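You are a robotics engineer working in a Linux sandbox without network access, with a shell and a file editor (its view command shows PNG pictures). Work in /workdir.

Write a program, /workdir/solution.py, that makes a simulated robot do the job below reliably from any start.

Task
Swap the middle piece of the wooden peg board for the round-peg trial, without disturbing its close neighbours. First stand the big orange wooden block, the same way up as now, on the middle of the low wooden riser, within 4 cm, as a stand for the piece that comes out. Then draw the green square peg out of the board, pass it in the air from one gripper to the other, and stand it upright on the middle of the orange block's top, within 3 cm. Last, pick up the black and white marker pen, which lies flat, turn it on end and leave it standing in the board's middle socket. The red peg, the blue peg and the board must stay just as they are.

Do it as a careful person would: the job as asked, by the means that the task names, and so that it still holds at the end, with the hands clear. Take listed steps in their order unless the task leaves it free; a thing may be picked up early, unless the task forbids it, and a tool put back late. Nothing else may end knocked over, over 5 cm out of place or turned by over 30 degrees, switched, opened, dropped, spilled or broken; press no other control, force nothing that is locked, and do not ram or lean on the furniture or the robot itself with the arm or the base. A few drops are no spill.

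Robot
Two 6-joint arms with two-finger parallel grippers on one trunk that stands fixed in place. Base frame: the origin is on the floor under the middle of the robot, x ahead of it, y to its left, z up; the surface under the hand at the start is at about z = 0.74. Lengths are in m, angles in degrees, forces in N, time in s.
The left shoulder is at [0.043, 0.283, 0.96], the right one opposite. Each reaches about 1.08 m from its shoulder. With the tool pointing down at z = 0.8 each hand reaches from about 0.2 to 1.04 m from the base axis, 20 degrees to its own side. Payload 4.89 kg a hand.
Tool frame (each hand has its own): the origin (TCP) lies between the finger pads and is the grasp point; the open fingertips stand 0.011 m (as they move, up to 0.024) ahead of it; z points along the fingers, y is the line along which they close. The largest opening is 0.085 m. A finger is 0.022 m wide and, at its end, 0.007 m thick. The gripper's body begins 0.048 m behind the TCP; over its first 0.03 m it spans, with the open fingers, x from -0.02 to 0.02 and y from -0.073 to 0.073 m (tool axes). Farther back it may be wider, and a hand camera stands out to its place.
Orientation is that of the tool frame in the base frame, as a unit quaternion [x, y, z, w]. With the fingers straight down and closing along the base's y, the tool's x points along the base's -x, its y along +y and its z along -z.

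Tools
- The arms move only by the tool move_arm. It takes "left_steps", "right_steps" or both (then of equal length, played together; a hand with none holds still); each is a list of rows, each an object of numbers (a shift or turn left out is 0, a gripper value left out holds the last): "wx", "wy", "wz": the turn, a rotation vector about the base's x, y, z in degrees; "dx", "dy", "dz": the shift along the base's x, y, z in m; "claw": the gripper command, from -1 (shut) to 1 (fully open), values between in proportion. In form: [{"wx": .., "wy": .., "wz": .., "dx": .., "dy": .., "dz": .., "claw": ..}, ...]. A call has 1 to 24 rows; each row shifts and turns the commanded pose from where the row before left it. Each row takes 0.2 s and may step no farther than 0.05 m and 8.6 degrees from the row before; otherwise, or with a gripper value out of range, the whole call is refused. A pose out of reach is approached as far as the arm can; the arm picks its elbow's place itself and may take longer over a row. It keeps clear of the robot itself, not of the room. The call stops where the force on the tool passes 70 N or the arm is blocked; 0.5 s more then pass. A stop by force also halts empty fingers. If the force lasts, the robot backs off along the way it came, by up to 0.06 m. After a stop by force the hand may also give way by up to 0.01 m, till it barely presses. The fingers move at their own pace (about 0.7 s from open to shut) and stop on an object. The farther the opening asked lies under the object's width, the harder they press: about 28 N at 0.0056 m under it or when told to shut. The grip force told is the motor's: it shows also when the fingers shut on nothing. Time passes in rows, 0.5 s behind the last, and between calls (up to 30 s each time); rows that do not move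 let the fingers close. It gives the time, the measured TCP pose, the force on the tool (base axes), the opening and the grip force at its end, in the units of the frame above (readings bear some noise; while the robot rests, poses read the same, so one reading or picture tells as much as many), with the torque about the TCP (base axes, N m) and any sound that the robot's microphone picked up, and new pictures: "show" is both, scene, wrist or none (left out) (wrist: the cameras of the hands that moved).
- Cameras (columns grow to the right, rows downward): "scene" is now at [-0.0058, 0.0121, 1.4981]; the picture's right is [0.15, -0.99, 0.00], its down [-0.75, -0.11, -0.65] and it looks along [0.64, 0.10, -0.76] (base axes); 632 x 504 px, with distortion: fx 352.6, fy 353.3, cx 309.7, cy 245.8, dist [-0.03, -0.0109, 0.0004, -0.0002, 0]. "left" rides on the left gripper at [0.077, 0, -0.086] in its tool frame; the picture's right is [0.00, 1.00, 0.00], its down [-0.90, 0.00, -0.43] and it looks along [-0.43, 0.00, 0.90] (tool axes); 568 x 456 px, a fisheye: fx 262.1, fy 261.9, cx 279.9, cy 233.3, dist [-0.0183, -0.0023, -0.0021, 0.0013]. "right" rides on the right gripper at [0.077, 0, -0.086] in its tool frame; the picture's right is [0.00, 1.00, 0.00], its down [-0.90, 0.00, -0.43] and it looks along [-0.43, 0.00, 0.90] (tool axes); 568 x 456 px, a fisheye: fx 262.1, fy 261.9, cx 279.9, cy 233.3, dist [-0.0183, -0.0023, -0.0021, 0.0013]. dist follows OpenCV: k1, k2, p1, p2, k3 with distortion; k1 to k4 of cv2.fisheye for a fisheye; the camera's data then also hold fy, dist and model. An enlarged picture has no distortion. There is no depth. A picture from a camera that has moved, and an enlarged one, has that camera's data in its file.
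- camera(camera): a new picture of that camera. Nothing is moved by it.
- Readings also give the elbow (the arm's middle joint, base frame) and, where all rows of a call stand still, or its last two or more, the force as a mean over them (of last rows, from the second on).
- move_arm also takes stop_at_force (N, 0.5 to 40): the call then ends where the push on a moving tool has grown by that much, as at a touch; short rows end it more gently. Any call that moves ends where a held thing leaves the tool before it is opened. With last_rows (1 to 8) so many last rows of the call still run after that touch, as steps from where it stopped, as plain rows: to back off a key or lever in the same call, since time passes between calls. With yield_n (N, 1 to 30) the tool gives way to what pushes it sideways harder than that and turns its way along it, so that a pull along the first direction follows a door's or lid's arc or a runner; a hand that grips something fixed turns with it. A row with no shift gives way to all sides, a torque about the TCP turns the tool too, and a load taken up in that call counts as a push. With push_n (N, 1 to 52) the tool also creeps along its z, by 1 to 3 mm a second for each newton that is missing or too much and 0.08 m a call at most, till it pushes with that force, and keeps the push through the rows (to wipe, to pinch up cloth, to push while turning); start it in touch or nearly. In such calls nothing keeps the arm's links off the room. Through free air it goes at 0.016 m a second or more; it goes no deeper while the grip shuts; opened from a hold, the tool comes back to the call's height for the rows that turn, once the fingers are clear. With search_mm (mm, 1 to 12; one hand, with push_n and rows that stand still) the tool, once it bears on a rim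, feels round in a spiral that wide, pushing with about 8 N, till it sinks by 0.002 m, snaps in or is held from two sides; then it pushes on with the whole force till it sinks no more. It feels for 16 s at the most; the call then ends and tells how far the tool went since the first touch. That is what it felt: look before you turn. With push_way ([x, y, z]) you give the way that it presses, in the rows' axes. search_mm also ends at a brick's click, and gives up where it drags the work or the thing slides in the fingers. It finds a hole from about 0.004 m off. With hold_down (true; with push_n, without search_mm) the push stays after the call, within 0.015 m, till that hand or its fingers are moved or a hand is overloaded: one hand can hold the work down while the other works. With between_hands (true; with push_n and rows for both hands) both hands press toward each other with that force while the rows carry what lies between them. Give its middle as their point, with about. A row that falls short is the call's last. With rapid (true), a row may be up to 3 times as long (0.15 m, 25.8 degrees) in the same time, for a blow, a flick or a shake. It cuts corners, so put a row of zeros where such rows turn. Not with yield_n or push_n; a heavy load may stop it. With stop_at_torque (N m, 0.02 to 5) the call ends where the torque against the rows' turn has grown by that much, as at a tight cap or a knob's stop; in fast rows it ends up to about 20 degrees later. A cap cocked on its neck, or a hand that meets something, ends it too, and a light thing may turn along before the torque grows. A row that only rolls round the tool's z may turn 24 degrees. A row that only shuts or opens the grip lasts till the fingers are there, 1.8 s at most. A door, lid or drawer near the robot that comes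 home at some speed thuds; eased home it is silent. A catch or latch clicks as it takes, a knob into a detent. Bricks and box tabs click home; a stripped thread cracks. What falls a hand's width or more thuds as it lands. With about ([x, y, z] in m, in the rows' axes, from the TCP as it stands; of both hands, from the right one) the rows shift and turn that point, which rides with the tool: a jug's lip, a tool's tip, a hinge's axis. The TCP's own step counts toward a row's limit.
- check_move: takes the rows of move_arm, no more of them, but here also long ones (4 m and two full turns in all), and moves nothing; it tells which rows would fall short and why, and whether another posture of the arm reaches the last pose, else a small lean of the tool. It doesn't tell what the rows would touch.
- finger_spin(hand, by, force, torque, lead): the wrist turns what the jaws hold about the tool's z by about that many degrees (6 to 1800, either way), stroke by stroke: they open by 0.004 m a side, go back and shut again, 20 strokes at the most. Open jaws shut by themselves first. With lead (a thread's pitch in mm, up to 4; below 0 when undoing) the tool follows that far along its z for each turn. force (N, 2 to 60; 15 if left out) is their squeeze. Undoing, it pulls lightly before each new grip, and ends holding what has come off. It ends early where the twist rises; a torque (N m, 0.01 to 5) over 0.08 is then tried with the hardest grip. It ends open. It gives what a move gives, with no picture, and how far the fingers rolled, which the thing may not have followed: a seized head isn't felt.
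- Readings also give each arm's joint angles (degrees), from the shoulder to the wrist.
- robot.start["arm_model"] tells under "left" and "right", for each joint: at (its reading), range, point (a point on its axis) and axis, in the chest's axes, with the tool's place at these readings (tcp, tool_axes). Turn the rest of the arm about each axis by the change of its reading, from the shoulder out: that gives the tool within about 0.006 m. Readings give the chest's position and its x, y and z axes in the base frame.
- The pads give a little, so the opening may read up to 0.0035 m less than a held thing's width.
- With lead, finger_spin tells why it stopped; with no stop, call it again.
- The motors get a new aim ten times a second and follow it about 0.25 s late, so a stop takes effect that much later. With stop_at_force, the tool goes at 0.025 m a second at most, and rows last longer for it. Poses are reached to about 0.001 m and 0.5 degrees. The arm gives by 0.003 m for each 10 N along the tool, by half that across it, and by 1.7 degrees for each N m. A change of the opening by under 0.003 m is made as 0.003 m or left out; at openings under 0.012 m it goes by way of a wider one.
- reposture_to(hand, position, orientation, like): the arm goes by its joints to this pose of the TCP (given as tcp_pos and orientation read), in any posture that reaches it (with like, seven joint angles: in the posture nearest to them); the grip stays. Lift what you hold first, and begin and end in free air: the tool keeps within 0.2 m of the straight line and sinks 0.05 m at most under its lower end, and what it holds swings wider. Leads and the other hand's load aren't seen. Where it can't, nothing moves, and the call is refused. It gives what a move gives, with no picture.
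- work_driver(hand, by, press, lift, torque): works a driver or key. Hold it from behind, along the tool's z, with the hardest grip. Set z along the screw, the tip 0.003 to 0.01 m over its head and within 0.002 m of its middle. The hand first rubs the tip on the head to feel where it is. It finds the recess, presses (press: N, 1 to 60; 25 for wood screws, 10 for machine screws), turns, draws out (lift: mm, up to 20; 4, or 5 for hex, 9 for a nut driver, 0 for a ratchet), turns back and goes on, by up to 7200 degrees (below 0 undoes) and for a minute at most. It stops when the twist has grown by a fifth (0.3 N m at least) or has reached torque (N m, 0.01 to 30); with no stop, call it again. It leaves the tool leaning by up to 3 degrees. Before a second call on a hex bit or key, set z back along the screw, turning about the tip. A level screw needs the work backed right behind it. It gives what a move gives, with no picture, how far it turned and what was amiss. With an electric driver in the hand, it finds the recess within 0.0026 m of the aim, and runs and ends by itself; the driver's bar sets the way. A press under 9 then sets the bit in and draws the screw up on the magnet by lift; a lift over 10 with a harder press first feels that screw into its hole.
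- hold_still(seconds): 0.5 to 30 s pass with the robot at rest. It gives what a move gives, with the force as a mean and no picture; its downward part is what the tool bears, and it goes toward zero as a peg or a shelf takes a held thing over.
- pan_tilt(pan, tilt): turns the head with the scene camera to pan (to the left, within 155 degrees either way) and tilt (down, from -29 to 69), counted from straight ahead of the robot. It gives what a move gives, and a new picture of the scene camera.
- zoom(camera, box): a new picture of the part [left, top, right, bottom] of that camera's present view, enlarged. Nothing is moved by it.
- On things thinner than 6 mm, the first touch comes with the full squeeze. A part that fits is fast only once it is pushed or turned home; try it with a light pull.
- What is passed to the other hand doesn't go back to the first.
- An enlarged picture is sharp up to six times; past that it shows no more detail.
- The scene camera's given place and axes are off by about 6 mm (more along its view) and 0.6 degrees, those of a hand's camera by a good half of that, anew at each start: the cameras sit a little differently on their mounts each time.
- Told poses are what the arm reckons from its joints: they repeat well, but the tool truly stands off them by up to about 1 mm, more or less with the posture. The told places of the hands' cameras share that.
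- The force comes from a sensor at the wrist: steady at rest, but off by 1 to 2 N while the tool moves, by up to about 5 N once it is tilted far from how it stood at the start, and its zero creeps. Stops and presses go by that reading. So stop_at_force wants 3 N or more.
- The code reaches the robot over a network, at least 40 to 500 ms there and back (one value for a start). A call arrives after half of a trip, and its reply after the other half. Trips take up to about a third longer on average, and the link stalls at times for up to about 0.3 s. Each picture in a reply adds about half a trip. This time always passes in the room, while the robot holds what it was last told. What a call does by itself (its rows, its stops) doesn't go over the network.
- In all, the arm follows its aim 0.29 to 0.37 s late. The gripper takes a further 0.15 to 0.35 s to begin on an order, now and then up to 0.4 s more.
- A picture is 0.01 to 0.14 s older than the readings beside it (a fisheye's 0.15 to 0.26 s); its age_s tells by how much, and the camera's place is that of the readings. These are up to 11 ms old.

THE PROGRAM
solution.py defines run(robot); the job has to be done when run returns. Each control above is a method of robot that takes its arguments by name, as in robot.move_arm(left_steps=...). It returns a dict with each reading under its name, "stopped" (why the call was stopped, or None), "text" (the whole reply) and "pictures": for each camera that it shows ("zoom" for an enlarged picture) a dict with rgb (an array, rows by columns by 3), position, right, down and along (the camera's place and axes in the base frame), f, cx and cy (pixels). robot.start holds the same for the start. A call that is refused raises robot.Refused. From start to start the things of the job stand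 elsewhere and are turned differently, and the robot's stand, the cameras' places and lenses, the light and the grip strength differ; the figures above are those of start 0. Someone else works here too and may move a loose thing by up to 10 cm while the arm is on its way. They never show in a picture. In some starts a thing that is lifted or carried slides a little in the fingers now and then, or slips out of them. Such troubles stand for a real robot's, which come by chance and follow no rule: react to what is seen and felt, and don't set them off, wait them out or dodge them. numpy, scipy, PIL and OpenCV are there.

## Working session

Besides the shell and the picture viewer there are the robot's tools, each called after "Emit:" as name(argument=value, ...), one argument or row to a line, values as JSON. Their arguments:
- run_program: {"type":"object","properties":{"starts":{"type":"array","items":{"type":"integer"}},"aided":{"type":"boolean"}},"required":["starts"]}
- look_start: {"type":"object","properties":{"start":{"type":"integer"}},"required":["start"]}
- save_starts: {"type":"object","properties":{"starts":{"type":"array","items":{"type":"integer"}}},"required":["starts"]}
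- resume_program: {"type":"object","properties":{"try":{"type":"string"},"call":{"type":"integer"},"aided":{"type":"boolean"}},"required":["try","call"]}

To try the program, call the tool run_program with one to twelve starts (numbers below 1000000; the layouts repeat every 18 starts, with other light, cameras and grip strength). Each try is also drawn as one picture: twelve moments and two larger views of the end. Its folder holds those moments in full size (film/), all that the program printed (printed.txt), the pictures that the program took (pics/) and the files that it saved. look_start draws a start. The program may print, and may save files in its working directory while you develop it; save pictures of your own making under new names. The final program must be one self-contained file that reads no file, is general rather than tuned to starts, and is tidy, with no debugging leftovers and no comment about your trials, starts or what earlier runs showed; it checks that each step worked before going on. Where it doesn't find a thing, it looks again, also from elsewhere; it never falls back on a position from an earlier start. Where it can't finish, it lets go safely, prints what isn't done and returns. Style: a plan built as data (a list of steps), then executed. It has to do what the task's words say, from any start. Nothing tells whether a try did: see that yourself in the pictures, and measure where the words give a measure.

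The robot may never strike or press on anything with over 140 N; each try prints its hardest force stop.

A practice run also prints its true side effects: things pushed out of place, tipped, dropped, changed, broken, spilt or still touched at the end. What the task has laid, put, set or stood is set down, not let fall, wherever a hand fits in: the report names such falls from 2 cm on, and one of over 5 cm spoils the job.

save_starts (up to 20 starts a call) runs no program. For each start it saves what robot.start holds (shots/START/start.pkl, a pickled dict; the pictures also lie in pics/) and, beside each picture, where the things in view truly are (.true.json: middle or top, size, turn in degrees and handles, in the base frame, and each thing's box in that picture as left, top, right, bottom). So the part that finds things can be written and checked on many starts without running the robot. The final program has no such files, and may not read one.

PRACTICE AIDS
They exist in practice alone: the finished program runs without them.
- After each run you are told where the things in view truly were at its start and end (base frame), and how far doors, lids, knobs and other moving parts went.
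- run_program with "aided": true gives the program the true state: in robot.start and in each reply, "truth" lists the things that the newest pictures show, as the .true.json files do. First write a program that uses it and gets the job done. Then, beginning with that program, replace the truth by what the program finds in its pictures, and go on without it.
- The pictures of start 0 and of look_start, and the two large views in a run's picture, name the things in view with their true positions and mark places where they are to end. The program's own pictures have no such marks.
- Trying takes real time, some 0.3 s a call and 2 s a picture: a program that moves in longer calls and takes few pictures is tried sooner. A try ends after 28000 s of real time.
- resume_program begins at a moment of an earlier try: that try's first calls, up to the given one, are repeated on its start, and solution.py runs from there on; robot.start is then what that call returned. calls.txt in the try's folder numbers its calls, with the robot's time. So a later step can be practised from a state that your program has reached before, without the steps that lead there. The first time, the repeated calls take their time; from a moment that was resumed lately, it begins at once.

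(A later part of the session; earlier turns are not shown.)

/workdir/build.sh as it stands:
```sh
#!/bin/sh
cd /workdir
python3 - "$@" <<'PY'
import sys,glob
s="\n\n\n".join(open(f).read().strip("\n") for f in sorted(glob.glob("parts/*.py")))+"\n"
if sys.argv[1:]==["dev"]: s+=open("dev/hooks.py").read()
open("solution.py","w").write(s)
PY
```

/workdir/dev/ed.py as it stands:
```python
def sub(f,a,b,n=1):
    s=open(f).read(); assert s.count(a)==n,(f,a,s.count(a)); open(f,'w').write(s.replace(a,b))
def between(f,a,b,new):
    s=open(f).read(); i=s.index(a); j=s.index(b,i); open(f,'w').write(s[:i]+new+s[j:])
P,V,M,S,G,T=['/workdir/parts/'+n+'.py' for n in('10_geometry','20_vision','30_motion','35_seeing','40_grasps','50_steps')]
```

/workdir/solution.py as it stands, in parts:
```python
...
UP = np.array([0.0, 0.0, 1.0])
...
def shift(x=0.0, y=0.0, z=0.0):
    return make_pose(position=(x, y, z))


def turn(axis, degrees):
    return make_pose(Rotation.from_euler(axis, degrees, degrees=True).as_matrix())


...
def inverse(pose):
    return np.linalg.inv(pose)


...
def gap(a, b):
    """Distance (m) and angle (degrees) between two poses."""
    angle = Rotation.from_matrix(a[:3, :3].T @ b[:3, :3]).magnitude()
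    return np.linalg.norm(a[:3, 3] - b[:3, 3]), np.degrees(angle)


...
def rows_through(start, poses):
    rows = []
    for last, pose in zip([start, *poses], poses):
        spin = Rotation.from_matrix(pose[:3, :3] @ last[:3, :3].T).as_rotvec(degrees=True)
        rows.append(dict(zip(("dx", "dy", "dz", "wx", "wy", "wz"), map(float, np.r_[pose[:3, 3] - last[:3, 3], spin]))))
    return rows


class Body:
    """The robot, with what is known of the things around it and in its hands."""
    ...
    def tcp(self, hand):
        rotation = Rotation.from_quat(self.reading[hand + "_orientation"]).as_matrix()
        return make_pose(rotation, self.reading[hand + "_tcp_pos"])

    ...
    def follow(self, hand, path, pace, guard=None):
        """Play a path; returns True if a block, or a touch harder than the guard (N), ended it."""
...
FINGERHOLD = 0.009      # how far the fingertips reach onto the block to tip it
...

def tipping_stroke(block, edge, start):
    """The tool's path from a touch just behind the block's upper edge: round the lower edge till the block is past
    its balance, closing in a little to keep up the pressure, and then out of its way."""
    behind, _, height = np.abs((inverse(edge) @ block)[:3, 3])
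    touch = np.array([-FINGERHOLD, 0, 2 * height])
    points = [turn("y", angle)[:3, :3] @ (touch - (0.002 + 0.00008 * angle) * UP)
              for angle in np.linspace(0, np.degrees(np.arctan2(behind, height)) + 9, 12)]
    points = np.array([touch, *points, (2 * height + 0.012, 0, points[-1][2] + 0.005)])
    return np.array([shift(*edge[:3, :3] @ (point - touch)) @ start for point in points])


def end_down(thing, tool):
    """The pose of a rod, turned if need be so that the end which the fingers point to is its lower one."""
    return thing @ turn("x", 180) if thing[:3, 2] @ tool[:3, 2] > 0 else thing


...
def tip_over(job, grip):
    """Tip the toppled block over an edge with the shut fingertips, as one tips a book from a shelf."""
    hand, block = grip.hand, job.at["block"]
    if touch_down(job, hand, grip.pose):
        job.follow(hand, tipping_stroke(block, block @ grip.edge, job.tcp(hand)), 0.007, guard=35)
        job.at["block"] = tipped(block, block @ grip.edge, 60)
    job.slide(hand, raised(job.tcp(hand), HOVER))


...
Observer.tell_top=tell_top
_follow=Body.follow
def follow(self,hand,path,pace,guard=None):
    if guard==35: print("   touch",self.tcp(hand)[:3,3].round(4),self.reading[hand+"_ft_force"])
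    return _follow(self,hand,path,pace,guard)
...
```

Emit:
run_program(
  starts=[478,479,480,481,482,483],
  aided=true,
)

```text
start 478: the program ran to its end; ended at 699 s after 335 calls; force stops 0; side effects: block tipped; picture: runs/038_start478/film.png
truly, at the start (base frame, m): wooden block middle [0.384, -0.201, 0.786], turned -87.0 degrees; wooden riser top [0.946, -0.247, 0.813], turned -90.0 degrees; green square peg middle [0.63, -0.109, 0.794], turned -90.0 degrees; marker pen middle [0.348, 0.295, 0.749], turned 70.0 degrees; middle peg socket top [0.63, -0.109, 0.752], turned -90.0 degrees; red square peg middle [0.63, -0.039, 0.794], turned -90.0 degrees; blue square peg middle [0.63, -0.179, 0.794], turned -90.0 degrees; peg board middle [0.63, -0.109, 0.761], turned -90.0 degrees
truly, at the end (base frame, m): wooden block middle [0.439, -0.161, 0.767], turned -87.0 degrees; wooden riser top [0.946, -0.247, 0.813], turned -90.0 degrees; green square peg middle [0.63, -0.109, 0.794], turned -90.0 degrees; marker pen middle [0.348, 0.295, 0.749], turned 70.0 degrees; middle peg socket top [0.63, -0.109, 0.752], turned -90.0 degrees; red square peg middle [0.63, -0.039, 0.794], turned -90.0 degrees; blue square peg middle [0.63, -0.179, 0.794], turned -90.0 degrees; thin hex key middle [0.525, 0.59, 0.741], turned 97.0 degrees

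start 479: the program ran to its end; ended at 409 s after 218 calls; force stops 0; side effects: none; picture: runs/038_start479/film.png
truly, at the start (base frame, m): wooden block middle [0.382, -0.145, 0.786], turned -55.0 degrees; wooden riser top [0.896, -0.22, 0.813], turned -90.0 degrees; green square peg middle [0.58, -0.082, 0.794], turned -90.0 degrees; marker pen middle [0.291, 0.241, 0.749], turned 177.0 degrees; middle peg socket top [0.58, -0.082, 0.752], turned -90.0 degrees; red square peg middle [0.58, -0.012, 0.794], turned -90.0 degrees; blue square peg middle [0.58, -0.152, 0.794], turned -90.0 degrees; peg board middle [0.58, -0.082, 0.761], turned -90.0 degrees; loose 5 mm hex key middle [0.725, 0.222, 0.742], turned -65.0 degrees; dark hex key middle [0.666, 0.354, 0.741], turned 15.0 degrees; wooden riser middle [0.896, -0.22, 0.776], turned -90.0 degrees
truly, at the end (base frame, m): wooden block middle [0.895, -0.22, 0.859], turned -70.0 degrees; wooden riser top [0.896, -0.22, 0.813], turned -90.0 degrees; green square peg middle [0.58, -0.082, 0.794], turned -90.0 degrees; marker pen middle [0.291, 0.241, 0.749], turned 177.0 degrees; middle peg socket top [0.58, -0.082, 0.752], turned -90.0 degrees; red square peg middle [0.58, -0.012, 0.794], turned -90.0 degrees; blue square peg middle [0.58, -0.152, 0.794], turned -90.0 degrees; wooden riser middle [0.896, -0.22, 0.776], turned -90.0 degrees; thin hex key middle [0.475, 0.44, 0.741], turned 97.0 degrees; wooden cube middle [0.56, 0.76, 0.765], turned -78.0 degrees; peg board middle [0.58, -0.082, 0.761], turned -90.0 degrees
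truly, parts that move: socket screw turns from 0 (shut) to 270 (open) degrees: 0 at the start, 0 to 0 on the way, 0 at the end

start 480: the program ran to its end; ended at 571 s after 267 calls; force stops 0; side effects: none; picture: runs/038_start480/film.png
truly, at the start (base frame, m): wooden block middle [0.389, 0.275, 0.786], turned 13.0 degrees; wooden riser top [0.946, 0.083, 0.813], turned -90.0 degrees; green square peg middle [0.63, 0.222, 0.794], turned -90.0 degrees; marker pen middle [0.501, 0.393, 0.749], turned -126.0 degrees; middle peg socket top [0.63, 0.222, 0.752], turned -90.0 degrees; red square peg middle [0.63, 0.292, 0.794], turned -90.0 degrees; blue square peg middle [0.63, 0.152, 0.794], turned -90.0 degrees; dark hex key middle [0.716, 0.603, 0.741], turned 15.0 degrees; thin hex key middle [0.525, 0.69, 0.741], turned 97.0 degrees
truly, at the end (base frame, m): wooden block middle [0.945, 0.082, 0.859], turned 130.0 degrees; wooden riser top [0.946, 0.083, 0.813], turned -90.0 degrees; green square peg middle [0.63, 0.222, 0.794], turned -90.0 degrees; marker pen middle [0.501, 0.393, 0.749], turned -126.0 degrees; middle peg socket top [0.63, 0.222, 0.752], turned -90.0 degrees; red square peg middle [0.63, 0.292, 0.794], turned -90.0 degrees; blue square peg middle [0.63, 0.152, 0.794], turned -90.0 degrees; wooden riser middle [0.946, 0.083, 0.776], turned -90.0 degrees; peg board middle [0.63, 0.222, 0.761], turned -90.0 degrees

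start 481: the program ran to its end; ended at 391 s after 210 calls; force stops 0; side effects: none; picture: runs/038_start481/film.png
truly, at the start (base frame, m): wooden block middle [0.345, -0.042, 0.786], turned 94.0 degrees; wooden riser top [0.996, -0.096, 0.813], turned -90.0 degrees; green square peg middle [0.68, 0.042, 0.794], turned -90.0 degrees; marker pen middle [0.556, 0.454, 0.749], turned 12.0 degrees; middle peg socket top [0.68, 0.042, 0.752], turned -90.0 degrees; red square peg middle [0.68, 0.112, 0.794], turned -90.0 degrees; blue square peg middle [0.68, -0.028, 0.794], turned -90.0 degrees; peg board middle [0.68, 0.042, 0.761], turned -90.0 degrees
truly, at the end (base frame, m): wooden block middle [0.994, -0.094, 0.859], turned 50.0 degrees; wooden riser top [0.996, -0.096, 0.813], turned -90.0 degrees; green square peg middle [0.68, 0.042, 0.794], turned -90.0 degrees; marker pen middle [0.556, 0.454, 0.749], turned 12.0 degrees; middle peg socket top [0.68, 0.042, 0.752], turned -90.0 degrees; red square peg middle [0.68, 0.112, 0.794], turned -90.0 degrees; blue square peg middle [0.68, -0.028, 0.794], turned -90.0 degrees; wooden riser middle [0.996, -0.096, 0.776], turned -90.0 degrees; thin hex key middle [0.575, 0.54, 0.741], turned 97.0 degrees; peg board middle [0.68, 0.042, 0.761], turned -90.0 degrees

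start 482: the program ran to its end; ended at 311 s after 165 calls; force stops 0; side effects: none; picture: runs/038_start482/film.png
truly, at the start (base frame, m): wooden block middle [0.472, -0.012, 0.786], turned -71.0 degrees; wooden riser top [0.946, 0.006, 0.813], turned -90.0 degrees; green square peg middle [0.63, 0.144, 0.794], turned -90.0 degrees; marker pen middle [0.347, 0.316, 0.749], turned 59.0 degrees; middle peg socket top [0.63, 0.144, 0.752], turned -90.0 degrees; red square peg middle [0.63, 0.214, 0.794], turned -90.0 degrees; blue square peg middle [0.63, 0.074, 0.794], turned -90.0 degrees
truly, at the end (base frame, m): wooden block middle [0.945, 0.006, 0.859], turned 130.0 degrees; wooden riser top [0.946, 0.006, 0.813], turned -90.0 degrees; green square peg middle [0.63, 0.144, 0.794], turned -90.0 degrees; marker pen middle [0.347, 0.316, 0.749], turned 59.0 degrees; middle peg socket top [0.63, 0.144, 0.752], turned -90.0 degrees; red square peg middle [0.63, 0.214, 0.794], turned -90.0 degrees; blue square peg middle [0.63, 0.074, 0.794], turned -90.0 degrees; wooden riser middle [0.946, 0.006, 0.776], turned -90.0 degrees; peg board middle [0.63, 0.144, 0.761], turned -90.0 degrees

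start 483: the program ran to its end; ended at 617 s after 337 calls; force stops 0; side effects: none; picture: runs/038_start483/film.png
truly, at the start (base frame, m): wooden block middle [0.439, 0.244, 0.786], turned 13.0 degrees; wooden riser top [0.996, 0.052, 0.813], turned -90.0 degrees; green square peg middle [0.68, 0.191, 0.794], turned -90.0 degrees; marker pen middle [0.442, 0.575, 0.749], turned 42.0 degrees; middle peg socket top [0.68, 0.191, 0.752], turned -90.0 degrees; red square peg middle [0.68, 0.261, 0.794], turned -90.0 degrees; blue square peg middle [0.68, 0.121, 0.794], turned -90.0 degrees; peg board middle [0.68, 0.191, 0.761], turned -90.0 degrees; thin hex key middle [0.575, 0.64, 0.741], turned 97.0 degrees
truly, at the end (base frame, m): wooden block middle [0.994, 0.052, 0.859], turned 140.0 degrees; wooden riser top [0.996, 0.052, 0.813], turned -90.0 degrees; green square peg middle [0.68, 0.191, 0.794], turned -90.0 degrees; marker pen middle [0.442, 0.575, 0.749], turned 42.0 degrees; middle peg socket top [0.68, 0.191, 0.752], turned -90.0 degrees; red square peg middle [0.68, 0.261, 0.794], turned -90.0 degrees; blue square peg middle [0.68, 0.121, 0.794], turned -90.0 degrees; wooden riser middle [0.996, 0.052, 0.776], turned -90.0 degrees; peg board middle [0.68, 0.191, 0.761], turned -90.0 degrees
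```

```bash
cd /workdir && for s in 478 480 483; do echo == $s; grep -v '^\s*$' runs/038_start$s/printed.txt | grep -vE 'check_grip|still_there|spot board|stopped|fence|touch ' | cut -c1-150 | tail -n +6; done | head -150; for s in 479 481 482; do grep -E 'rings|tell_top' runs/038_start$s/printed.txt; done
```

```text
== 478
 110.2 spot pen True err [-1.9  0.3  0.2] true tilt 0 m 0.42/0.37/0.92
 118.9 spot block True err [ 1.1 -1.2 -1.1] true tilt 0 m 0.40/0.27/0.93
FAKED
 118.9 choose_grip block left [ 0.415 -0.201  0.855  2.968  0.    -0.   ] False None | lean 180 hd 33
 132.7 spot block True err [-0.3  0.3  0.1] true tilt 0 m 0.42/0.40/1.00
 152.9   TRUE MOVE block [ 0.384 -0.201  0.786] -> [ 0.422 -0.198  0.767] tilt 90 pick
 155.8 tipped left
pick up the orange block: the block had toppled and has been tipped over
 167.4 spot block True err [ 1.2 -1.1 -0.5] true tilt 90 m 0.98/0.30/0.98
FAKED
 167.4 choose_grip block left [ 0.472 -0.197  0.818  2.789  0.    -0.   ] False None | lean 90 hd -177
 180.1 spot block True err [0.3 0.1 0.3] true tilt 90 m 1.00/0.22/1.00
 200.1 tipped left
pick up the orange block: the block had toppled and has been tipped over
 211.7 spot block True err [ 1.1 -1.  -0.3] true tilt 90 m 0.97/0.29/0.19
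       rings scene 0.03 cos 0.27
       rings scene 0.13 cos 0.27
       rings right 0.05 cos 0.68
       rings right 0.36 cos 0.68
 227.1 tell_top z [ 1.    0.04 -0.  ] err [ 1.2 -1.9  0.5] true tilt 90 m 0.95/0.82
 227.1 choose_grip block left [   0.376   -0.202    0.819 -177.452    0.      -0.   ] False None | lean 90 hd 3
 238.1 spot block True err [ 0.1 -0.1  0.4] true tilt 90 m 1.00/0.20/1.00
 247.1   TRUE MOVE block [ 0.422 -0.198  0.767] -> [ 0.469 -0.16   0.767] tilt 90 pick
 254.9 tipped left
pick up the orange block: the block had toppled and has been tipped over
 269.5 spot block True err [ 0.4 -0.9 -0.3] true tilt 90 m 1.00/0.35/0.07
       rings scene 0.02 cos 0.22
       rings scene 0.06 cos 0.22
       rings right 0.05 cos 0.69
       rings right 0.35 cos 0.69
 284.9 tell_top z [ 1.    0.05 -0.  ] err [ 0.5 -1.9  0.6] true tilt 90 m 0.97/0.84
 284.9 choose_grip block left [   0.421   -0.164    0.819 -177.368    0.      -0.   ] False None | lean 90 hd 3
 295.8 spot block True err [-1.  -0.4  0.1] true tilt 90 m 1.00/0.24/1.00
 316.2 tipped left
pick up the orange block: the block had toppled and has been tipped over
 331.1 spot block True err [ 1.3 -0.9 -0.3] true tilt 90 m 0.99/0.33/0.24
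       rings scene 0.02 cos 0.22
       rings scene 0.04 cos 0.22
       rings right 0.04 cos 0.68
       rings right 0.34 cos 0.68
 346.6 tell_top z [ 1.    0.05 -0.  ] err [ 1.4 -2.4  0.2] true tilt 90 m 1.00/0.87
 346.6 choose_grip block left [   0.421   -0.165    0.819 -177.379    0.      -0.   ] False None | lean 90 hd 3
 357.5 spot block True err [-0.1 -0.4  0.1] true tilt 90 m 1.00/0.23/1.00
 378.1 tipped left
pick up the orange block: the block had toppled and has been tipped over
 392.8 spot block True err [ 1.  -0.9 -0.3] true tilt 90 m 1.00/0.35/0.23
       rings scene 0.02 cos 0.22
       rings scene 0.05 cos 0.22
       rings right 0.05 cos 0.69
       rings right 0.36 cos 0.69
 408.8 tell_top z [ 1.    0.05 -0.  ] err [ 1.3 -1.9  0.5] true tilt 90 m 1.00/0.86
 408.8 choose_grip block left [   0.421   -0.164    0.819 -177.338    0.      -0.   ] False None | lean 90 hd 3
 419.7 spot block True err [-0.1 -0.4  0.4] true tilt 90 m 1.00/0.21/1.00
 437.5   TRUE MOVE block [ 0.469 -0.16   0.767] -> [ 0.459 -0.162  0.767] tilt 90 pick
 440.4 tipped left
pick up the orange block: the block had toppled and has been tipped over
 454.9 spot block True err [ 1.1 -1.  -0.3] true tilt 90 m 0.98/0.36/0.33
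       rings scene 0.05 cos 0.21
       rings scene 0.01 cos 0.21
       rings right 0.34 cos 0.68
       rings right 0.05 cos 0.68
 470.9 tell_top z [ 1.    0.02 -0.  ] err [ 1.  -2.   0.2] true tilt 90 m 0.95/0.84
 470.9 choose_grip block left [   0.412   -0.165    0.819 -179.015    0.      -0.   ] False None | lean 90 hd 1
 482.1 spot block True err [-0.2 -0.2  0.3] true tilt 90 m 1.00/0.20/1.00
 499.6   TRUE MOVE block [ 0.459 -0.162  0.767] -> [ 0.455 -0.163  0.767] tilt 90 pick
 502.6 tipped left
pick up the orange block: the block had toppled and has been tipped over
 517.5 spot block True err [ 0.3 -0.2 -0.2] true tilt 90 m 0.97/0.25/0.38
       rings scene 0.02 cos 0.21
       rings scene 0.04 cos 0.21
       rings right 0.04 cos 0.68
       rings right 0.34 cos 0.68
 533.7 tell_top z [ 1.    0.02 -0.  ] err [ 0.8 -1.5  0.5] true tilt 90 m 0.98/0.81
 533.7 choose_grip block left [   0.407   -0.165    0.819 -179.048    0.      -0.   ] False None | lean 90 hd 1
 545.1 spot block True err [-0.8  0.5 -0.3] true tilt 90 m 1.00/0.20/1.00
 565.0 tipped left
pick up the orange block: the block had toppled and has been tipped over
 579.8 spot block True err [ 0.8 -0.3 -0.2] true tilt 90 m 0.98/0.29/0.21
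       rings scene 0.04 cos 0.20
       rings scene 0.02 cos 0.20
       rings right 0.34 cos 0.68
       rings right 0.06 cos 0.68
 595.4 tell_top z [ 1. -0. -0.] err [ 1.1 -2.1  0.1] true tilt 90 m 1.00/0.83
 595.4 choose_grip block left [  0.408  -0.166   0.818 179.77    0.     -0.   ] False None | lean 90 hd -0
 606.7 spot block True err [-0.5  0.3 -0. ] true tilt 90 m 1.00/0.16/1.00
 623.9   TRUE MOVE block [ 0.455 -0.163  0.767] -> [ 0.447 -0.16   0.767] tilt 90 pick
 626.8 tipped left
pick up the orange block: the block had toppled and has been tipped over
 641.5 spot block True err [ 0.6 -1.  -0.2] true tilt 90 m 0.96/0.29/0.21
       rings scene 0.05 cos 0.23
       rings scene 0.02 cos 0.23
       rings right 0.35 cos 0.68
       rings right 0.05 cos 0.68
 656.8 tell_top z [ 1.    0.05 -0.  ] err [ 0.8 -2.1  0.5] true tilt 90 m 0.96/0.84
 656.8 choose_grip block left [   0.399   -0.164    0.819 -177.318    0.      -0.   ] False None | lean 90 hd 3
 667.6 spot block True err [-0.5 -0.3  0.4] true tilt 90 m 1.00/0.23/1.00
 685.2   TRUE MOVE block [ 0.447 -0.16   0.767] -> [ 0.439 -0.161  0.767] tilt 90 pick
 688.1 tipped left
pick up the orange block: the block had toppled and has been tipped over
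Not done: pick up the orange block; stand the block on the middle of the riser
..........
== 480
 109.3 spot pen True err [0.6 0.4 0. ] true tilt 0 m 0.50/0.90/0.08
 118.4 spot block True err [-0.1  2.2 -0.2] true tilt 0 m 0.42/0.39/0.86
FAKED
 118.4 choose_grip block right [  0.396   0.248   0.856 -77.144   0.     -0.   ] False None | lean 180 hd -83
 132.2 spot block True err [0.3 0.4 0.6] true tilt 0 m 0.46/0.34/1.00
 151.6   TRUE MOVE block [0.389 0.275 0.786] -> [0.398 0.235 0.767] tilt 90 pick
 154.5 tipped right
pick up the orange block: the block had toppled and has been tipped over
 165.9 spot block True err [-0.2  1.7  0.4] true tilt 90 m 0.96/0.39/0.44
       rings scene 0.04 cos 0.52
       rings scene 0.35 cos 0.52
 165.9 tell_top z [ 0.23 -0.97  0.  ] err [-0.   1.6  0.1] true tilt 90 m 0.94
 165.9 choose_grip block right [  0.387   0.284   0.819 103.378   0.     -0.   ] False None | lean 90 hd -77
 181.4 spot block True err [0.  0.7 1. ] true tilt 90 m 1.00/0.22/1.00
 199.6   TRUE MOVE block [0.398 0.235 0.767] -> [0.398 0.238 0.767] tilt 90 pick
 202.6 tipped right
pick up the orange block: the block had toppled and has been tipped over
 216.5 spot block True err [-0.4  2.1  0.3] true tilt 90 m 0.96/0.37/0.09
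       rings scene 0.04 cos 0.52
       rings scene 0.37 cos 0.52
 216.5 tell_top z [ 0.23 -0.97  0.  ] err [-0.7  1.8  0.9] true tilt 90 m 0.95
 216.5 choose_grip block right [  0.386   0.287   0.82  103.588   0.     -0.   ] False None | lean 90 hd -76
 232.1 spot block True err [-0.3  1.1  0.9] true tilt 90 m 1.00/0.19/1.00
 253.7 tipped right
pick up the orange block: the block had toppled and has been tipped over
 267.7 spot block True err [0.2 2.1 0.3] true tilt 90 m 0.95/0.36/0.11
       rings scene 0.04 cos 0.52
       rings scene 0.36 cos 0.52
 267.7 tell_top z [ 0.24 -0.97  0.  ] err [ 0.8  2.3 -0.7] true tilt 90 m 0.94
 267.7 choose_grip block right [  0.398   0.241   0.818 133.593   0.     -0.   ] False [-0.03464102 -0.02        0.        ] | lean 90 hd -76
 283.9 spot block True err [0.  1.2 0.8] true tilt 90 m 0.94/0.31/0.94
 303.7   TRUE MOVE block [0.398 0.238 0.767] -> [0.366 0.222 0.767] tilt 90 pick
pick up the orange block: the right arm fell short of its path
 319.9 spot block True err [-0.6  1.5  1.1] true tilt 90 m 0.98/0.30/0.98
       rings scene 0.31 cos 0.49
       rings scene 0.04 cos 0.49
 319.9 tell_top z [ 0.23 -0.97  0.  ] err [0.  1.6 0.4] true tilt 90 m 0.82
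 319.9 choose_grip block right [  0.355   0.271   0.819 103.584   0.     -0.   ] False None | lean 90 hd -76
 334.1 spot block True err [0.3 0.6 0.6] true tilt 90 m 1.00/0.19/1.00
 355.3 tipped right
pick up the orange block: the block had toppled and has been tipped over
 369.3 spot block True err [-0.7  2.2  0.4] true tilt 90 m 0.98/0.37/0.11
       rings scene 0.04 cos 0.49
       rings scene 0.33 cos 0.49
 369.3 tell_top z [ 0.23 -0.97  0.  ] err [-1.1  2.   0.5] true tilt 90 m 0.85
 369.3 choose_grip block right [  0.353   0.272   0.819 103.573   0.     -0.   ] False None | lean 90 hd -76
 382.7 spot block True err [-0.3  1.2  0.8] true tilt 90 m 1.00/0.19/1.00
       rings scene 0.08 cos 0.34
       rings scene 0.18 cos 0.34
       rings right 0.06 cos 0.72
       rings right 0.27 cos 0.72
 232.3 tell_top z [ 0.  0. -1.] err [ 1.6 -1.1  0. ] true tilt 180 m 0.77/1.00
       rings scene 0.03 cos 0.33
       rings scene 0.25 cos 0.33
 269.1 tell_top z [-0.81 -0.58  0.  ] err [ 1.3 -1.1 -1.4] true tilt 90 m 0.94
       rings scene 0.05 cos 0.33
       rings scene 0.38 cos 0.33
 309.1 tell_top z [-0. -0.  1.] err [-0.  -0.9  0.3] true tilt 0 m 0.94
       rings scene 0.02 cos 0.03
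       rings scene 0.03 cos 0.03
       rings left 0.05 cos 0.70
       rings left 0.40 cos 0.70
 231.7 tell_top z [ 1.    0.07 -0.  ] err [ 1.2 -1.9  0.1] true tilt 90 m 1.00/0.64
       rings scene 0.09 cos 0.07
       rings scene 0.11 cos 0.07
       rings left 0.04 cos 0.71
       rings left 0.27 cos 0.71
 290.5 tell_top z [-0. -0.  1.] err [ 1.2 -2.4 -0.8] true tilt 0 m 1.00/0.44
       rings scene 0.02 cos 0.21
       rings scene 0.07 cos 0.21
       rings right 0.05 cos 0.72
       rings right 0.37 cos 0.72
 175.5 tell_top z [-0.95 -0.32  0.  ] err [ 0.5 -1.2 -0.8] true tilt 90 m 1.00/0.96
       rings scene 0.39 cos 0.21
       rings scene 0.07 cos 0.21
 212.2 tell_top z [-0. -0.  1.] err [-0.2  1.7 -0.3] true tilt 0 m 0.95
```

```bash
cd /workdir && for s in 478 480 483 481; do echo == $s; grep -E 'touch |stopped|TRUE MOVE|tipped (l|r)' runs/038_start$s/printed.txt | cut -c1-140 | head -32; done; sed -n '/^ *9[0-9]/,+25p' runs/038_start478/calls.txt | cut -c1-200 | head -30
```

```text
== 478
 145.9   stopped: pick stopped in row 2 (left hand): the force on the tool changed by as much as was asked; the c
   touch [ 0.4126 -0.1997  0.856 ] [0.3, 0.0, 0.7]
 152.9   TRUE MOVE block [ 0.384 -0.201  0.786] -> [ 0.422 -0.198  0.767] tilt 90 pick
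 155.8 tipped left
 191.7   stopped: pick stopped in row 11 (left hand): the force on the tool changed by as much as was asked; the 
   touch [ 0.4714 -0.1962  0.8181] [0.1, -0.2, 0.2]
 200.1 tipped left
 247.1   TRUE MOVE block [ 0.422 -0.198  0.767] -> [ 0.469 -0.16   0.767] tilt 90 pick
 254.9 tipped left
 307.7   stopped: pick stopped in row 11 (left hand): the force on the tool changed by as much as was asked; the 
   touch [ 0.4201 -0.1626  0.8182] [-0.2, 0.2, 0.4]
 316.2 tipped left
 369.6   stopped: pick stopped in row 12 (left hand): the force on the tool changed by as much as was asked; the 
   touch [ 0.4199 -0.1629  0.8183] [0.1, 0.2, -0.2]
 378.1 tipped left
 431.9   stopped: pick stopped in row 12 (left hand): the force on the tool changed by as much as was asked; the 
   touch [ 0.4198 -0.1631  0.8182] [-0.3, 0.1, 0.5]
 437.5   TRUE MOVE block [ 0.469 -0.16   0.767] -> [ 0.459 -0.162  0.767] tilt 90 pick
 440.4 tipped left
 494.0   stopped: pick stopped in row 11 (left hand): the force on the tool changed by as much as was asked; the 
   touch [ 0.4102 -0.1628  0.8183] [0.3, 0.5, 0.1]
 499.6   TRUE MOVE block [ 0.459 -0.162  0.767] -> [ 0.455 -0.163  0.767] tilt 90 pick
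 502.6 tipped left
 556.5   stopped: pick stopped in row 11 (left hand): the force on the tool changed by as much as was asked; the 
   touch [ 0.406  -0.1632  0.8182] [-0.2, -0.3, 0.0]
 565.0 tipped left
 618.3   stopped: pick stopped in row 11 (left hand): the force on the tool changed by as much as was asked; the 
   touch [ 0.4067 -0.1639  0.8182] [0.3, -0.1, 0.5]
 623.9   TRUE MOVE block [ 0.455 -0.163  0.767] -> [ 0.447 -0.16   0.767] tilt 90 pick
 626.8 tipped left
 679.6   stopped: pick stopped in row 11 (left hand): the force on the tool changed by as much as was asked; the 
   touch [ 0.3984 -0.1622  0.8181] [0.0, -0.3, 0.5]
== 480
 144.5   stopped: pick stopped in row 11 (right hand): the force on the tool changed by as much as was asked; the
   touch [0.3967 0.2462 0.857 ] [0.4, 0.6, 0.6]
 151.6   TRUE MOVE block [0.389 0.275 0.786] -> [0.398 0.235 0.767] tilt 90 pick
 154.5 tipped right
 193.8   stopped: pick stopped in row 12 (right hand): the force on the tool changed by as much as was asked; the
   touch [0.3868 0.2826 0.8189] [0.7, 0.5, 0.6]
 199.6   TRUE MOVE block [0.398 0.235 0.767] -> [0.398 0.238 0.767] tilt 90 pick
 202.6 tipped right
 245.0   stopped: pick stopped in row 12 (right hand): the force on the tool changed by as much as was asked; the
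   touch [0.3861 0.2865 0.8188] [0.3, 0.6, 0.3]
 253.7 tipped right
 296.6   stopped: pick stopped in row 12 (right hand): the force on the tool changed by as much as was asked; the
 303.7   TRUE MOVE block [0.398 0.238 0.767] -> [0.366 0.222 0.767] tilt 90 pick
 346.6   stopped: pick stopped in row 12 (right hand): the force on the tool changed by as much as was asked; the
   touch [0.3547 0.2696 0.8188] [0.1, 0.3, -0.2]
 355.3 tipped right
 395.1   stopped: pick stopped in row 12 (right hand): the force on the tool changed by as much as was asked; the
   touch [0.3546 0.2707 0.8188] [-0.1, 0.5, 0.4]
 400.9   TRUE MOVE block [0.366 0.222 0.767] -> [0.364 0.226 0.767] tilt 90 pick
 403.9 tipped right
 444.1   stopped: pick stopped in row 11 (left hand): the force on the tool changed by as much as was asked; the 
   touch [0.3518 0.2745 0.8187] [-0.6, 0.5, 0.7]
 449.8   TRUE MOVE block [0.364 0.226 0.767] -> [0.348 0.293 0.786] tilt 0 pick
 452.8 tipped left
 562.1   stopped: put stopped in row 12 (left hand): the force on the tool changed by as much as was asked; the 
== 483
 130.2   stopped: pick stopped in row 11 (right hand): the force on the tool changed by as much as was asked; the
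   touch [0.4457 0.2157 0.8568] [0.1, 0.0, 0.4]
 136.9   TRUE MOVE block [0.439 0.244 0.786] -> [0.449 0.204 0.767] tilt 90 pick
 139.7 tipped right
 173.5   stopped: pick stopped in row 12 (right hand): the force on the tool changed by as much as was asked; the
   touch [0.4373 0.251  0.8187] [0.2, -0.2, 0.4]
 181.7 tipped right
 217.1   stopped: pick stopped in row 12 (right hand): the force on the tool changed by as much as was asked; the
   touch [0.4367 0.2514 0.8188] [0.4, 0.1, 0.8]
 222.5   TRUE MOVE block [0.449 0.204 0.767] -> [0.448 0.212 0.767] tilt 90 pick
 225.3 tipped right
 258.2   TRUE MOVE block [0.448 0.212 0.767] -> [0.495 0.282 0.767] tilt 90 pick
 261.3   stopped: pick stopped in row 12 (right hand): the force on the tool changed by as much as was asked; the
   touch [0.4345 0.259  0.8187] [0.1, -0.4, 0.4]
 265.3   stopped: pick stopped in row 8 (right hand): the force on the tool changed by as much as was asked; the 
 265.3   TRUE MOVE block [0.495 0.282 0.767] -> [0.49  0.308 0.767] tilt 90 pick
 269.2 tipped right
 305.6   stopped: pick stopped in row 12 (left hand): the force on the tool changed by as much as was asked; the 
   touch [0.4806 0.3554 0.8186] [0.2, -0.1, 0.6]
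 313.8 tipped left
 347.4   stopped: pick stopped in row 3 (left hand): the force on the tool changed by as much as was asked; the c
   touch [0.4812 0.3577 0.8183] [0.3, -0.2, 0.7]
 352.9   TRUE MOVE block [0.49  0.308 0.767] -> [0.487 0.313 0.767] tilt 90 pick
 355.6 tipped left
 388.1   stopped: pick stopped in row 11 (left hand): the force on the tool changed by as much as was asked; the 
   touch [0.4796 0.3614 0.8184] [0.2, -0.1, 0.5]
 393.5   TRUE MOVE block [0.487 0.313 0.767] -> [0.479 0.38  0.786] tilt 0 pick
 396.3 tipped left
 435.5   stopped: pick/set_down stopped in row 5 (left hand): the force on the tool changed by as much as was asked; the c
 493.1   stopped: put/carry stopped in row 13 (left hand): the force on the tool changed by as much as was asked; the 
 609.9   stopped: put stopped in row 13 (left hand): the force on the tool changed by as much as was asked; the 
== 481
 125.2   TRUE MOVE block [ 0.345 -0.042  0.786] -> [ 0.352 -0.028  0.786] tilt 0 pick/aim
 126.4   TRUE MOVE block [ 0.352 -0.028  0.786] -> [0.376 0.02  0.786] tilt 0 pick/aim/still_there
 156.7   stopped: pick stopped in row 10 (right hand): the force on the tool changed by as much as was asked; the
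   touch [0.4047 0.0202 0.8567] [0.1, 0.1, 0.6]
 163.5   TRUE MOVE block [0.376 0.02  0.786] -> [0.417 0.022 0.767] tilt 90 pick
 166.3 tipped right
 198.4   stopped: pick stopped in row 11 (right hand): the force on the tool changed by as much as was asked; the
   touch [0.4657 0.0246 0.8188] [0.5, -0.1, 0.3]
 203.8   TRUE MOVE block [0.417 0.022 0.767] -> [0.412 0.021 0.767] tilt 90 pick
 206.6 tipped right
 253.2   stopped: pick stopped in row 11 (right hand): the force on the tool changed by as much as was asked; the
   touch [0.3639 0.017  0.8186] [0.5, 0.2, 0.4]
 258.6   TRUE MOVE block [0.412 0.021 0.767] -> [0.346 0.016 0.786] tilt 0 pick
 261.4 tipped right
 384.0   stopped: put stopped in row 12 (right hand): the force on the tool changed by as much as was asked; the
90 188.7 s move_arm
91 191.7 s move_arm
92 192.9 s hold_still
93 197.3 s move_arm
94 200.1 s move_arm
95 202.6 s move_arm
96 202.9 s check_move
97 208.4 s move_arm
98 209.7 s hold_still
99 209.9 s zoom
100 211.7 s pan_tilt
101 214.1 s zoom
102 216.2 s zoom
103 216.8 s check_move
104 220.8 s move_arm
105 222.1 s hold_still
106 222.4 s camera
107 222.8 s zoom
108 223.2 s check_move
109 227.1 s move_arm
110 228.3 s move_arm
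111 228.6 s check_move
112 232.7 s move_arm
113 236.8 s move_arm
114 238.1 s hold_still
115 238.4 s camera
```

View /workdir/runs/038_start478/film.png

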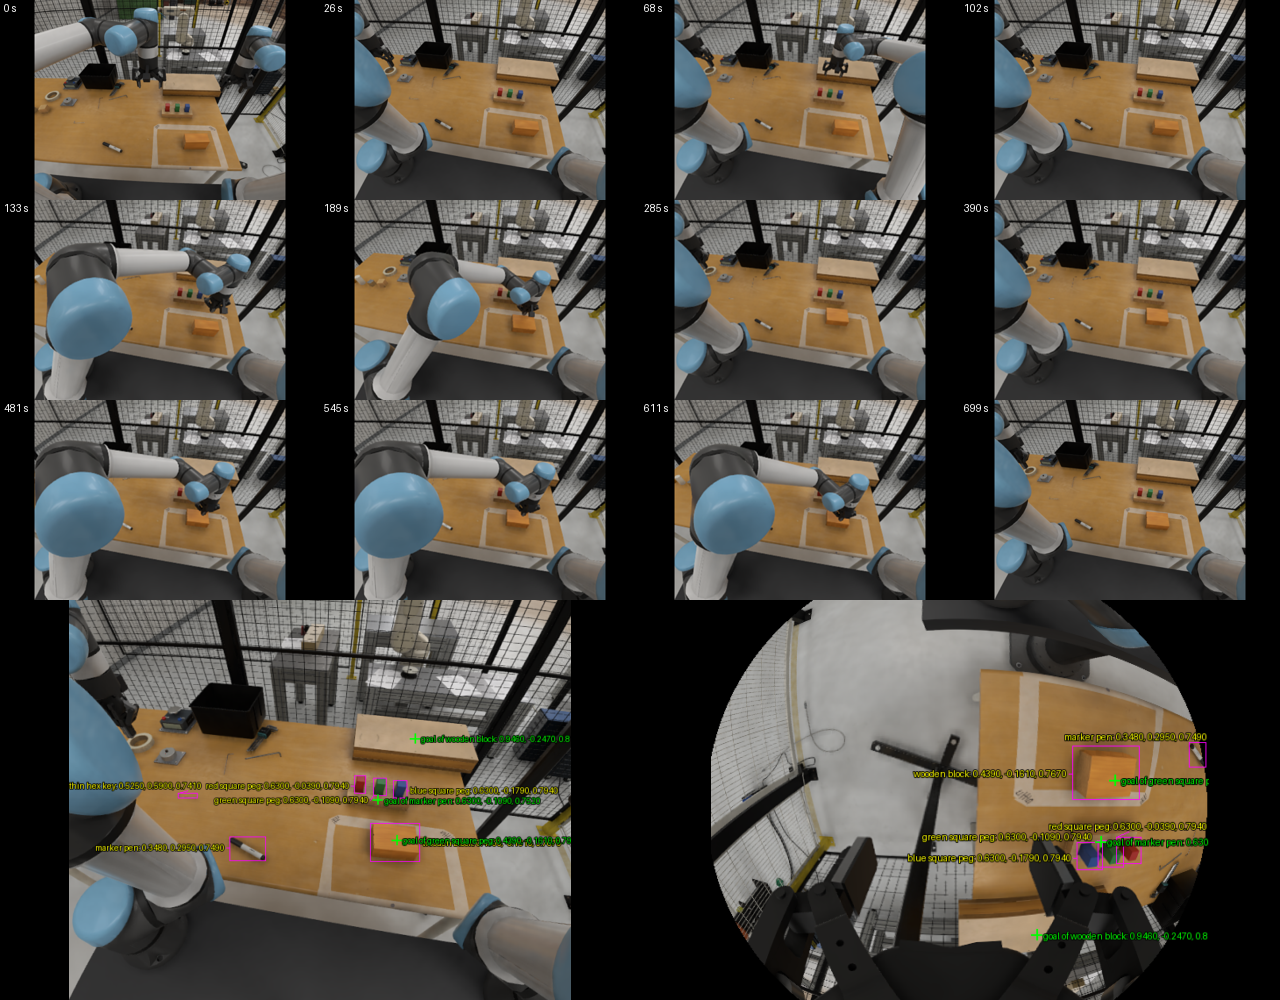

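```bash
cd /workdir && cat > /tmp/e2.py <<'EOF'
exec(open('dev/ed.py').read())
between(G,'def tipping_stroke(','def end_down(','''def tipping_stroke(block, edge, start):
    """Tool poses, a row apart, from a touch just behind the block's upper edge: pressing on it, round the lower edge
    till the block is past its balance, and then out of its way."""
    behind, _, height = np.abs((inverse(edge) @ block)[:3, 3])
    touch = np.array([-FINGERHOLD, 0, 2 * height])
    angles = np.r_[0, 0, np.linspace(0, np.degrees(np.arctan2(behind, height)) + 9, 14)]
    points = [turn("y", angle)[:3, :3] @ (touch - PRESS * UP) for angle in angles]
    points = [touch, *points, *np.linspace(points[-1], (2 * height + 0.012, 0, points[-1][2] + 0.005), 4)[1:]]
    return np.array([shift(*edge[:3, :3] @ (point - touch)) @ start for point in points])


''')
sub(G,'''tip it

''','''tip it
PRESS = 0.005           # how far they are sent into it meanwhile, which makes about 15 N

''')
sub(T,'''        job.follow(hand, tipping_stroke(block, block @ grip.edge, job.tcp(hand)), 0.007, guard=35)
''','''        stroke = tipping_stroke(block, block @ grip.edge, job.tcp(hand))
        job.move(hand, rows_through(stroke[0], stroke[1:]), stop_at_force=35)
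''')
s=open('dev/x_topple.txt').read()
s=s[:s.index('_follow=')]+'''_move=Body.move
def move(self,hand,rows,**o):
    a=self.tcp(hand); r=_move(self,hand,rows,**o)
    if o.get("stop_at_force")==35 or "push_n" in o or getattr(self,"after",0):
        print("   stroke",a[:3,3].round(4),self.tcp(hand)[:3,3].round(4),np.round([sum(x.get(k,0) for x in rows) for k in ("dx","dy","dz")],4),self.reading[hand+"_ft_force"],f"{gap(a,self.tcp(hand))[1]:.1f}")
    self.after="push_n" in o
    return r
Body.move=move
'''
open('dev/x_topple.txt','w').write(s)
EOF
python3 /tmp/e2.py && ./build.sh dev && cat dev/x_topple.txt >> solution.py && python3 -c "import ast;ast.parse(open('solution.py').read())"
```

```text
(no output)
```

Emit:
run_program(
  starts=[478,480,483,484],
  aided=true,
)

```text
start 478: the program ran to its end; ended at 678 s after 334 calls; force stops 0; side effects: none; picture: runs/039_start478/film.png
truly, at the start (base frame, m): wooden block middle [0.384, -0.201, 0.786], turned -87.0 degrees; wooden riser top [0.946, -0.247, 0.813], turned -90.0 degrees; green square peg middle [0.63, -0.109, 0.794], turned -90.0 degrees; marker pen middle [0.348, 0.295, 0.749], turned 70.0 degrees; middle peg socket top [0.63, -0.109, 0.752], turned -90.0 degrees; red square peg middle [0.63, -0.039, 0.794], turned -90.0 degrees; blue square peg middle [0.63, -0.179, 0.794], turned -90.0 degrees; peg board middle [0.63, -0.109, 0.761], turned -90.0 degrees
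truly, at the end (base frame, m): wooden block middle [0.947, -0.246, 0.859], turned -20.0 degrees; green square peg middle [0.63, -0.109, 0.794], turned -90.0 degrees; marker pen middle [0.348, 0.295, 0.749], turned 70.0 degrees; middle peg socket top [0.63, -0.109, 0.752], turned -90.0 degrees; red square peg middle [0.63, -0.039, 0.794], turned -90.0 degrees; blue square peg middle [0.63, -0.179, 0.794], turned -90.0 degrees; wooden riser middle [0.946, -0.247, 0.776], turned -90.0 degrees; thin hex key middle [0.525, 0.59, 0.741], turned 97.0 degrees; peg board middle [0.63, -0.109, 0.761], turned -90.0 degrees

start 480: the program ran to its end; ended at 365 s after 184 calls; force stops 0; side effects: none; picture: runs/039_start480/film.png
truly, at the start (base frame, m): wooden block middle [0.389, 0.275, 0.786], turned 13.0 degrees; wooden riser top [0.946, 0.083, 0.813], turned -90.0 degrees; green square peg middle [0.63, 0.222, 0.794], turned -90.0 degrees; marker pen middle [0.501, 0.393, 0.749], turned -126.0 degrees; middle peg socket top [0.63, 0.222, 0.752], turned -90.0 degrees; red square peg middle [0.63, 0.292, 0.794], turned -90.0 degrees; blue square peg middle [0.63, 0.152, 0.794], turned -90.0 degrees; dark hex key middle [0.716, 0.603, 0.741], turned 15.0 degrees; thin hex key middle [0.525, 0.69, 0.741], turned 97.0 degrees
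truly, at the end (base frame, m): wooden block middle [0.945, 0.082, 0.859], turned 120.0 degrees; wooden riser top [0.946, 0.083, 0.813], turned -90.0 degrees; green square peg middle [0.63, 0.222, 0.794], turned -90.0 degrees; marker pen middle [0.501, 0.393, 0.749], turned -126.0 degrees; middle peg socket top [0.63, 0.222, 0.752], turned -90.0 degrees; red square peg middle [0.63, 0.292, 0.794], turned -90.0 degrees; blue square peg middle [0.63, 0.152, 0.794], turned -90.0 degrees; wooden riser middle [0.946, 0.083, 0.776], turned -90.0 degrees; peg board middle [0.63, 0.222, 0.761], turned -90.0 degrees

start 483: the program ran to its end; ended at 528 s after 301 calls; force stops 0; side effects: none; picture: runs/039_start483/film.png
truly, at the start (base frame, m): wooden block middle [0.439, 0.244, 0.786], turned 13.0 degrees; wooden riser top [0.996, 0.052, 0.813], turned -90.0 degrees; green square peg middle [0.68, 0.191, 0.794], turned -90.0 degrees; marker pen middle [0.442, 0.575, 0.749], turned 42.0 degrees; middle peg socket top [0.68, 0.191, 0.752], turned -90.0 degrees; red square peg middle [0.68, 0.261, 0.794], turned -90.0 degrees; blue square peg middle [0.68, 0.121, 0.794], turned -90.0 degrees; peg board middle [0.68, 0.191, 0.761], turned -90.0 degrees; thin hex key middle [0.575, 0.64, 0.741], turned 97.0 degrees
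truly, at the end (base frame, m): wooden block middle [0.998, 0.052, 0.859], turned -30.0 degrees; wooden riser top [0.996, 0.052, 0.813], turned -90.0 degrees; green square peg middle [0.68, 0.191, 0.794], turned -90.0 degrees; marker pen middle [0.442, 0.575, 0.749], turned 42.0 degrees; middle peg socket top [0.68, 0.191, 0.752], turned -90.0 degrees; red square peg middle [0.68, 0.261, 0.794], turned -90.0 degrees; blue square peg middle [0.68, 0.121, 0.794], turned -90.0 degrees; wooden riser middle [0.996, 0.052, 0.776], turned -90.0 degrees; peg board middle [0.68, 0.191, 0.761], turned -90.0 degrees

start 484: the program ran to its end; ended at 422 s after 244 calls; force stops 0; side effects: none; picture: runs/039_start484/film.png
truly, at the start (base frame, m): wooden block middle [0.389, 0.054, 0.786], turned 13.0 degrees; wooden riser top [0.946, -0.138, 0.813], turned -90.0 degrees; green square peg middle [0.63, 0.001, 0.794], turned -90.0 degrees; marker pen middle [0.525, 0.183, 0.749], turned 151.0 degrees; middle peg socket top [0.63, 0.001, 0.752], turned -90.0 degrees; red square peg middle [0.63, 0.071, 0.794], turned -90.0 degrees; blue square peg middle [0.63, -0.069, 0.794], turned -90.0 degrees; peg board middle [0.63, 0.001, 0.761], turned -90.0 degrees
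truly, at the end (base frame, m): wooden block middle [0.945, -0.137, 0.859], turned -120.0 degrees; wooden riser top [0.946, -0.138, 0.813], turned -90.0 degrees; green square peg middle [0.63, 0.001, 0.794], turned -90.0 degrees; marker pen middle [0.525, 0.183, 0.749], turned 151.0 degrees; middle peg socket top [0.63, 0.001, 0.752], turned -90.0 degrees; red square peg middle [0.63, 0.071, 0.794], turned -90.0 degrees; blue square peg middle [0.63, -0.069, 0.794], turned -90.0 degrees; wooden riser middle [0.946, -0.138, 0.776], turned -90.0 degrees; thin hex key middle [0.525, 0.49, 0.741], turned 97.0 degrees; peg board middle [0.63, 0.001, 0.761], turned -90.0 degrees; wooden cube middle [0.61, 0.81, 0.765], turned -78.0 degrees
truly, parts that move: socket screw turns from 0 (shut) to 270 (open) degrees: 0 at the start, 0 to 0 on the way, 0 at the end
```

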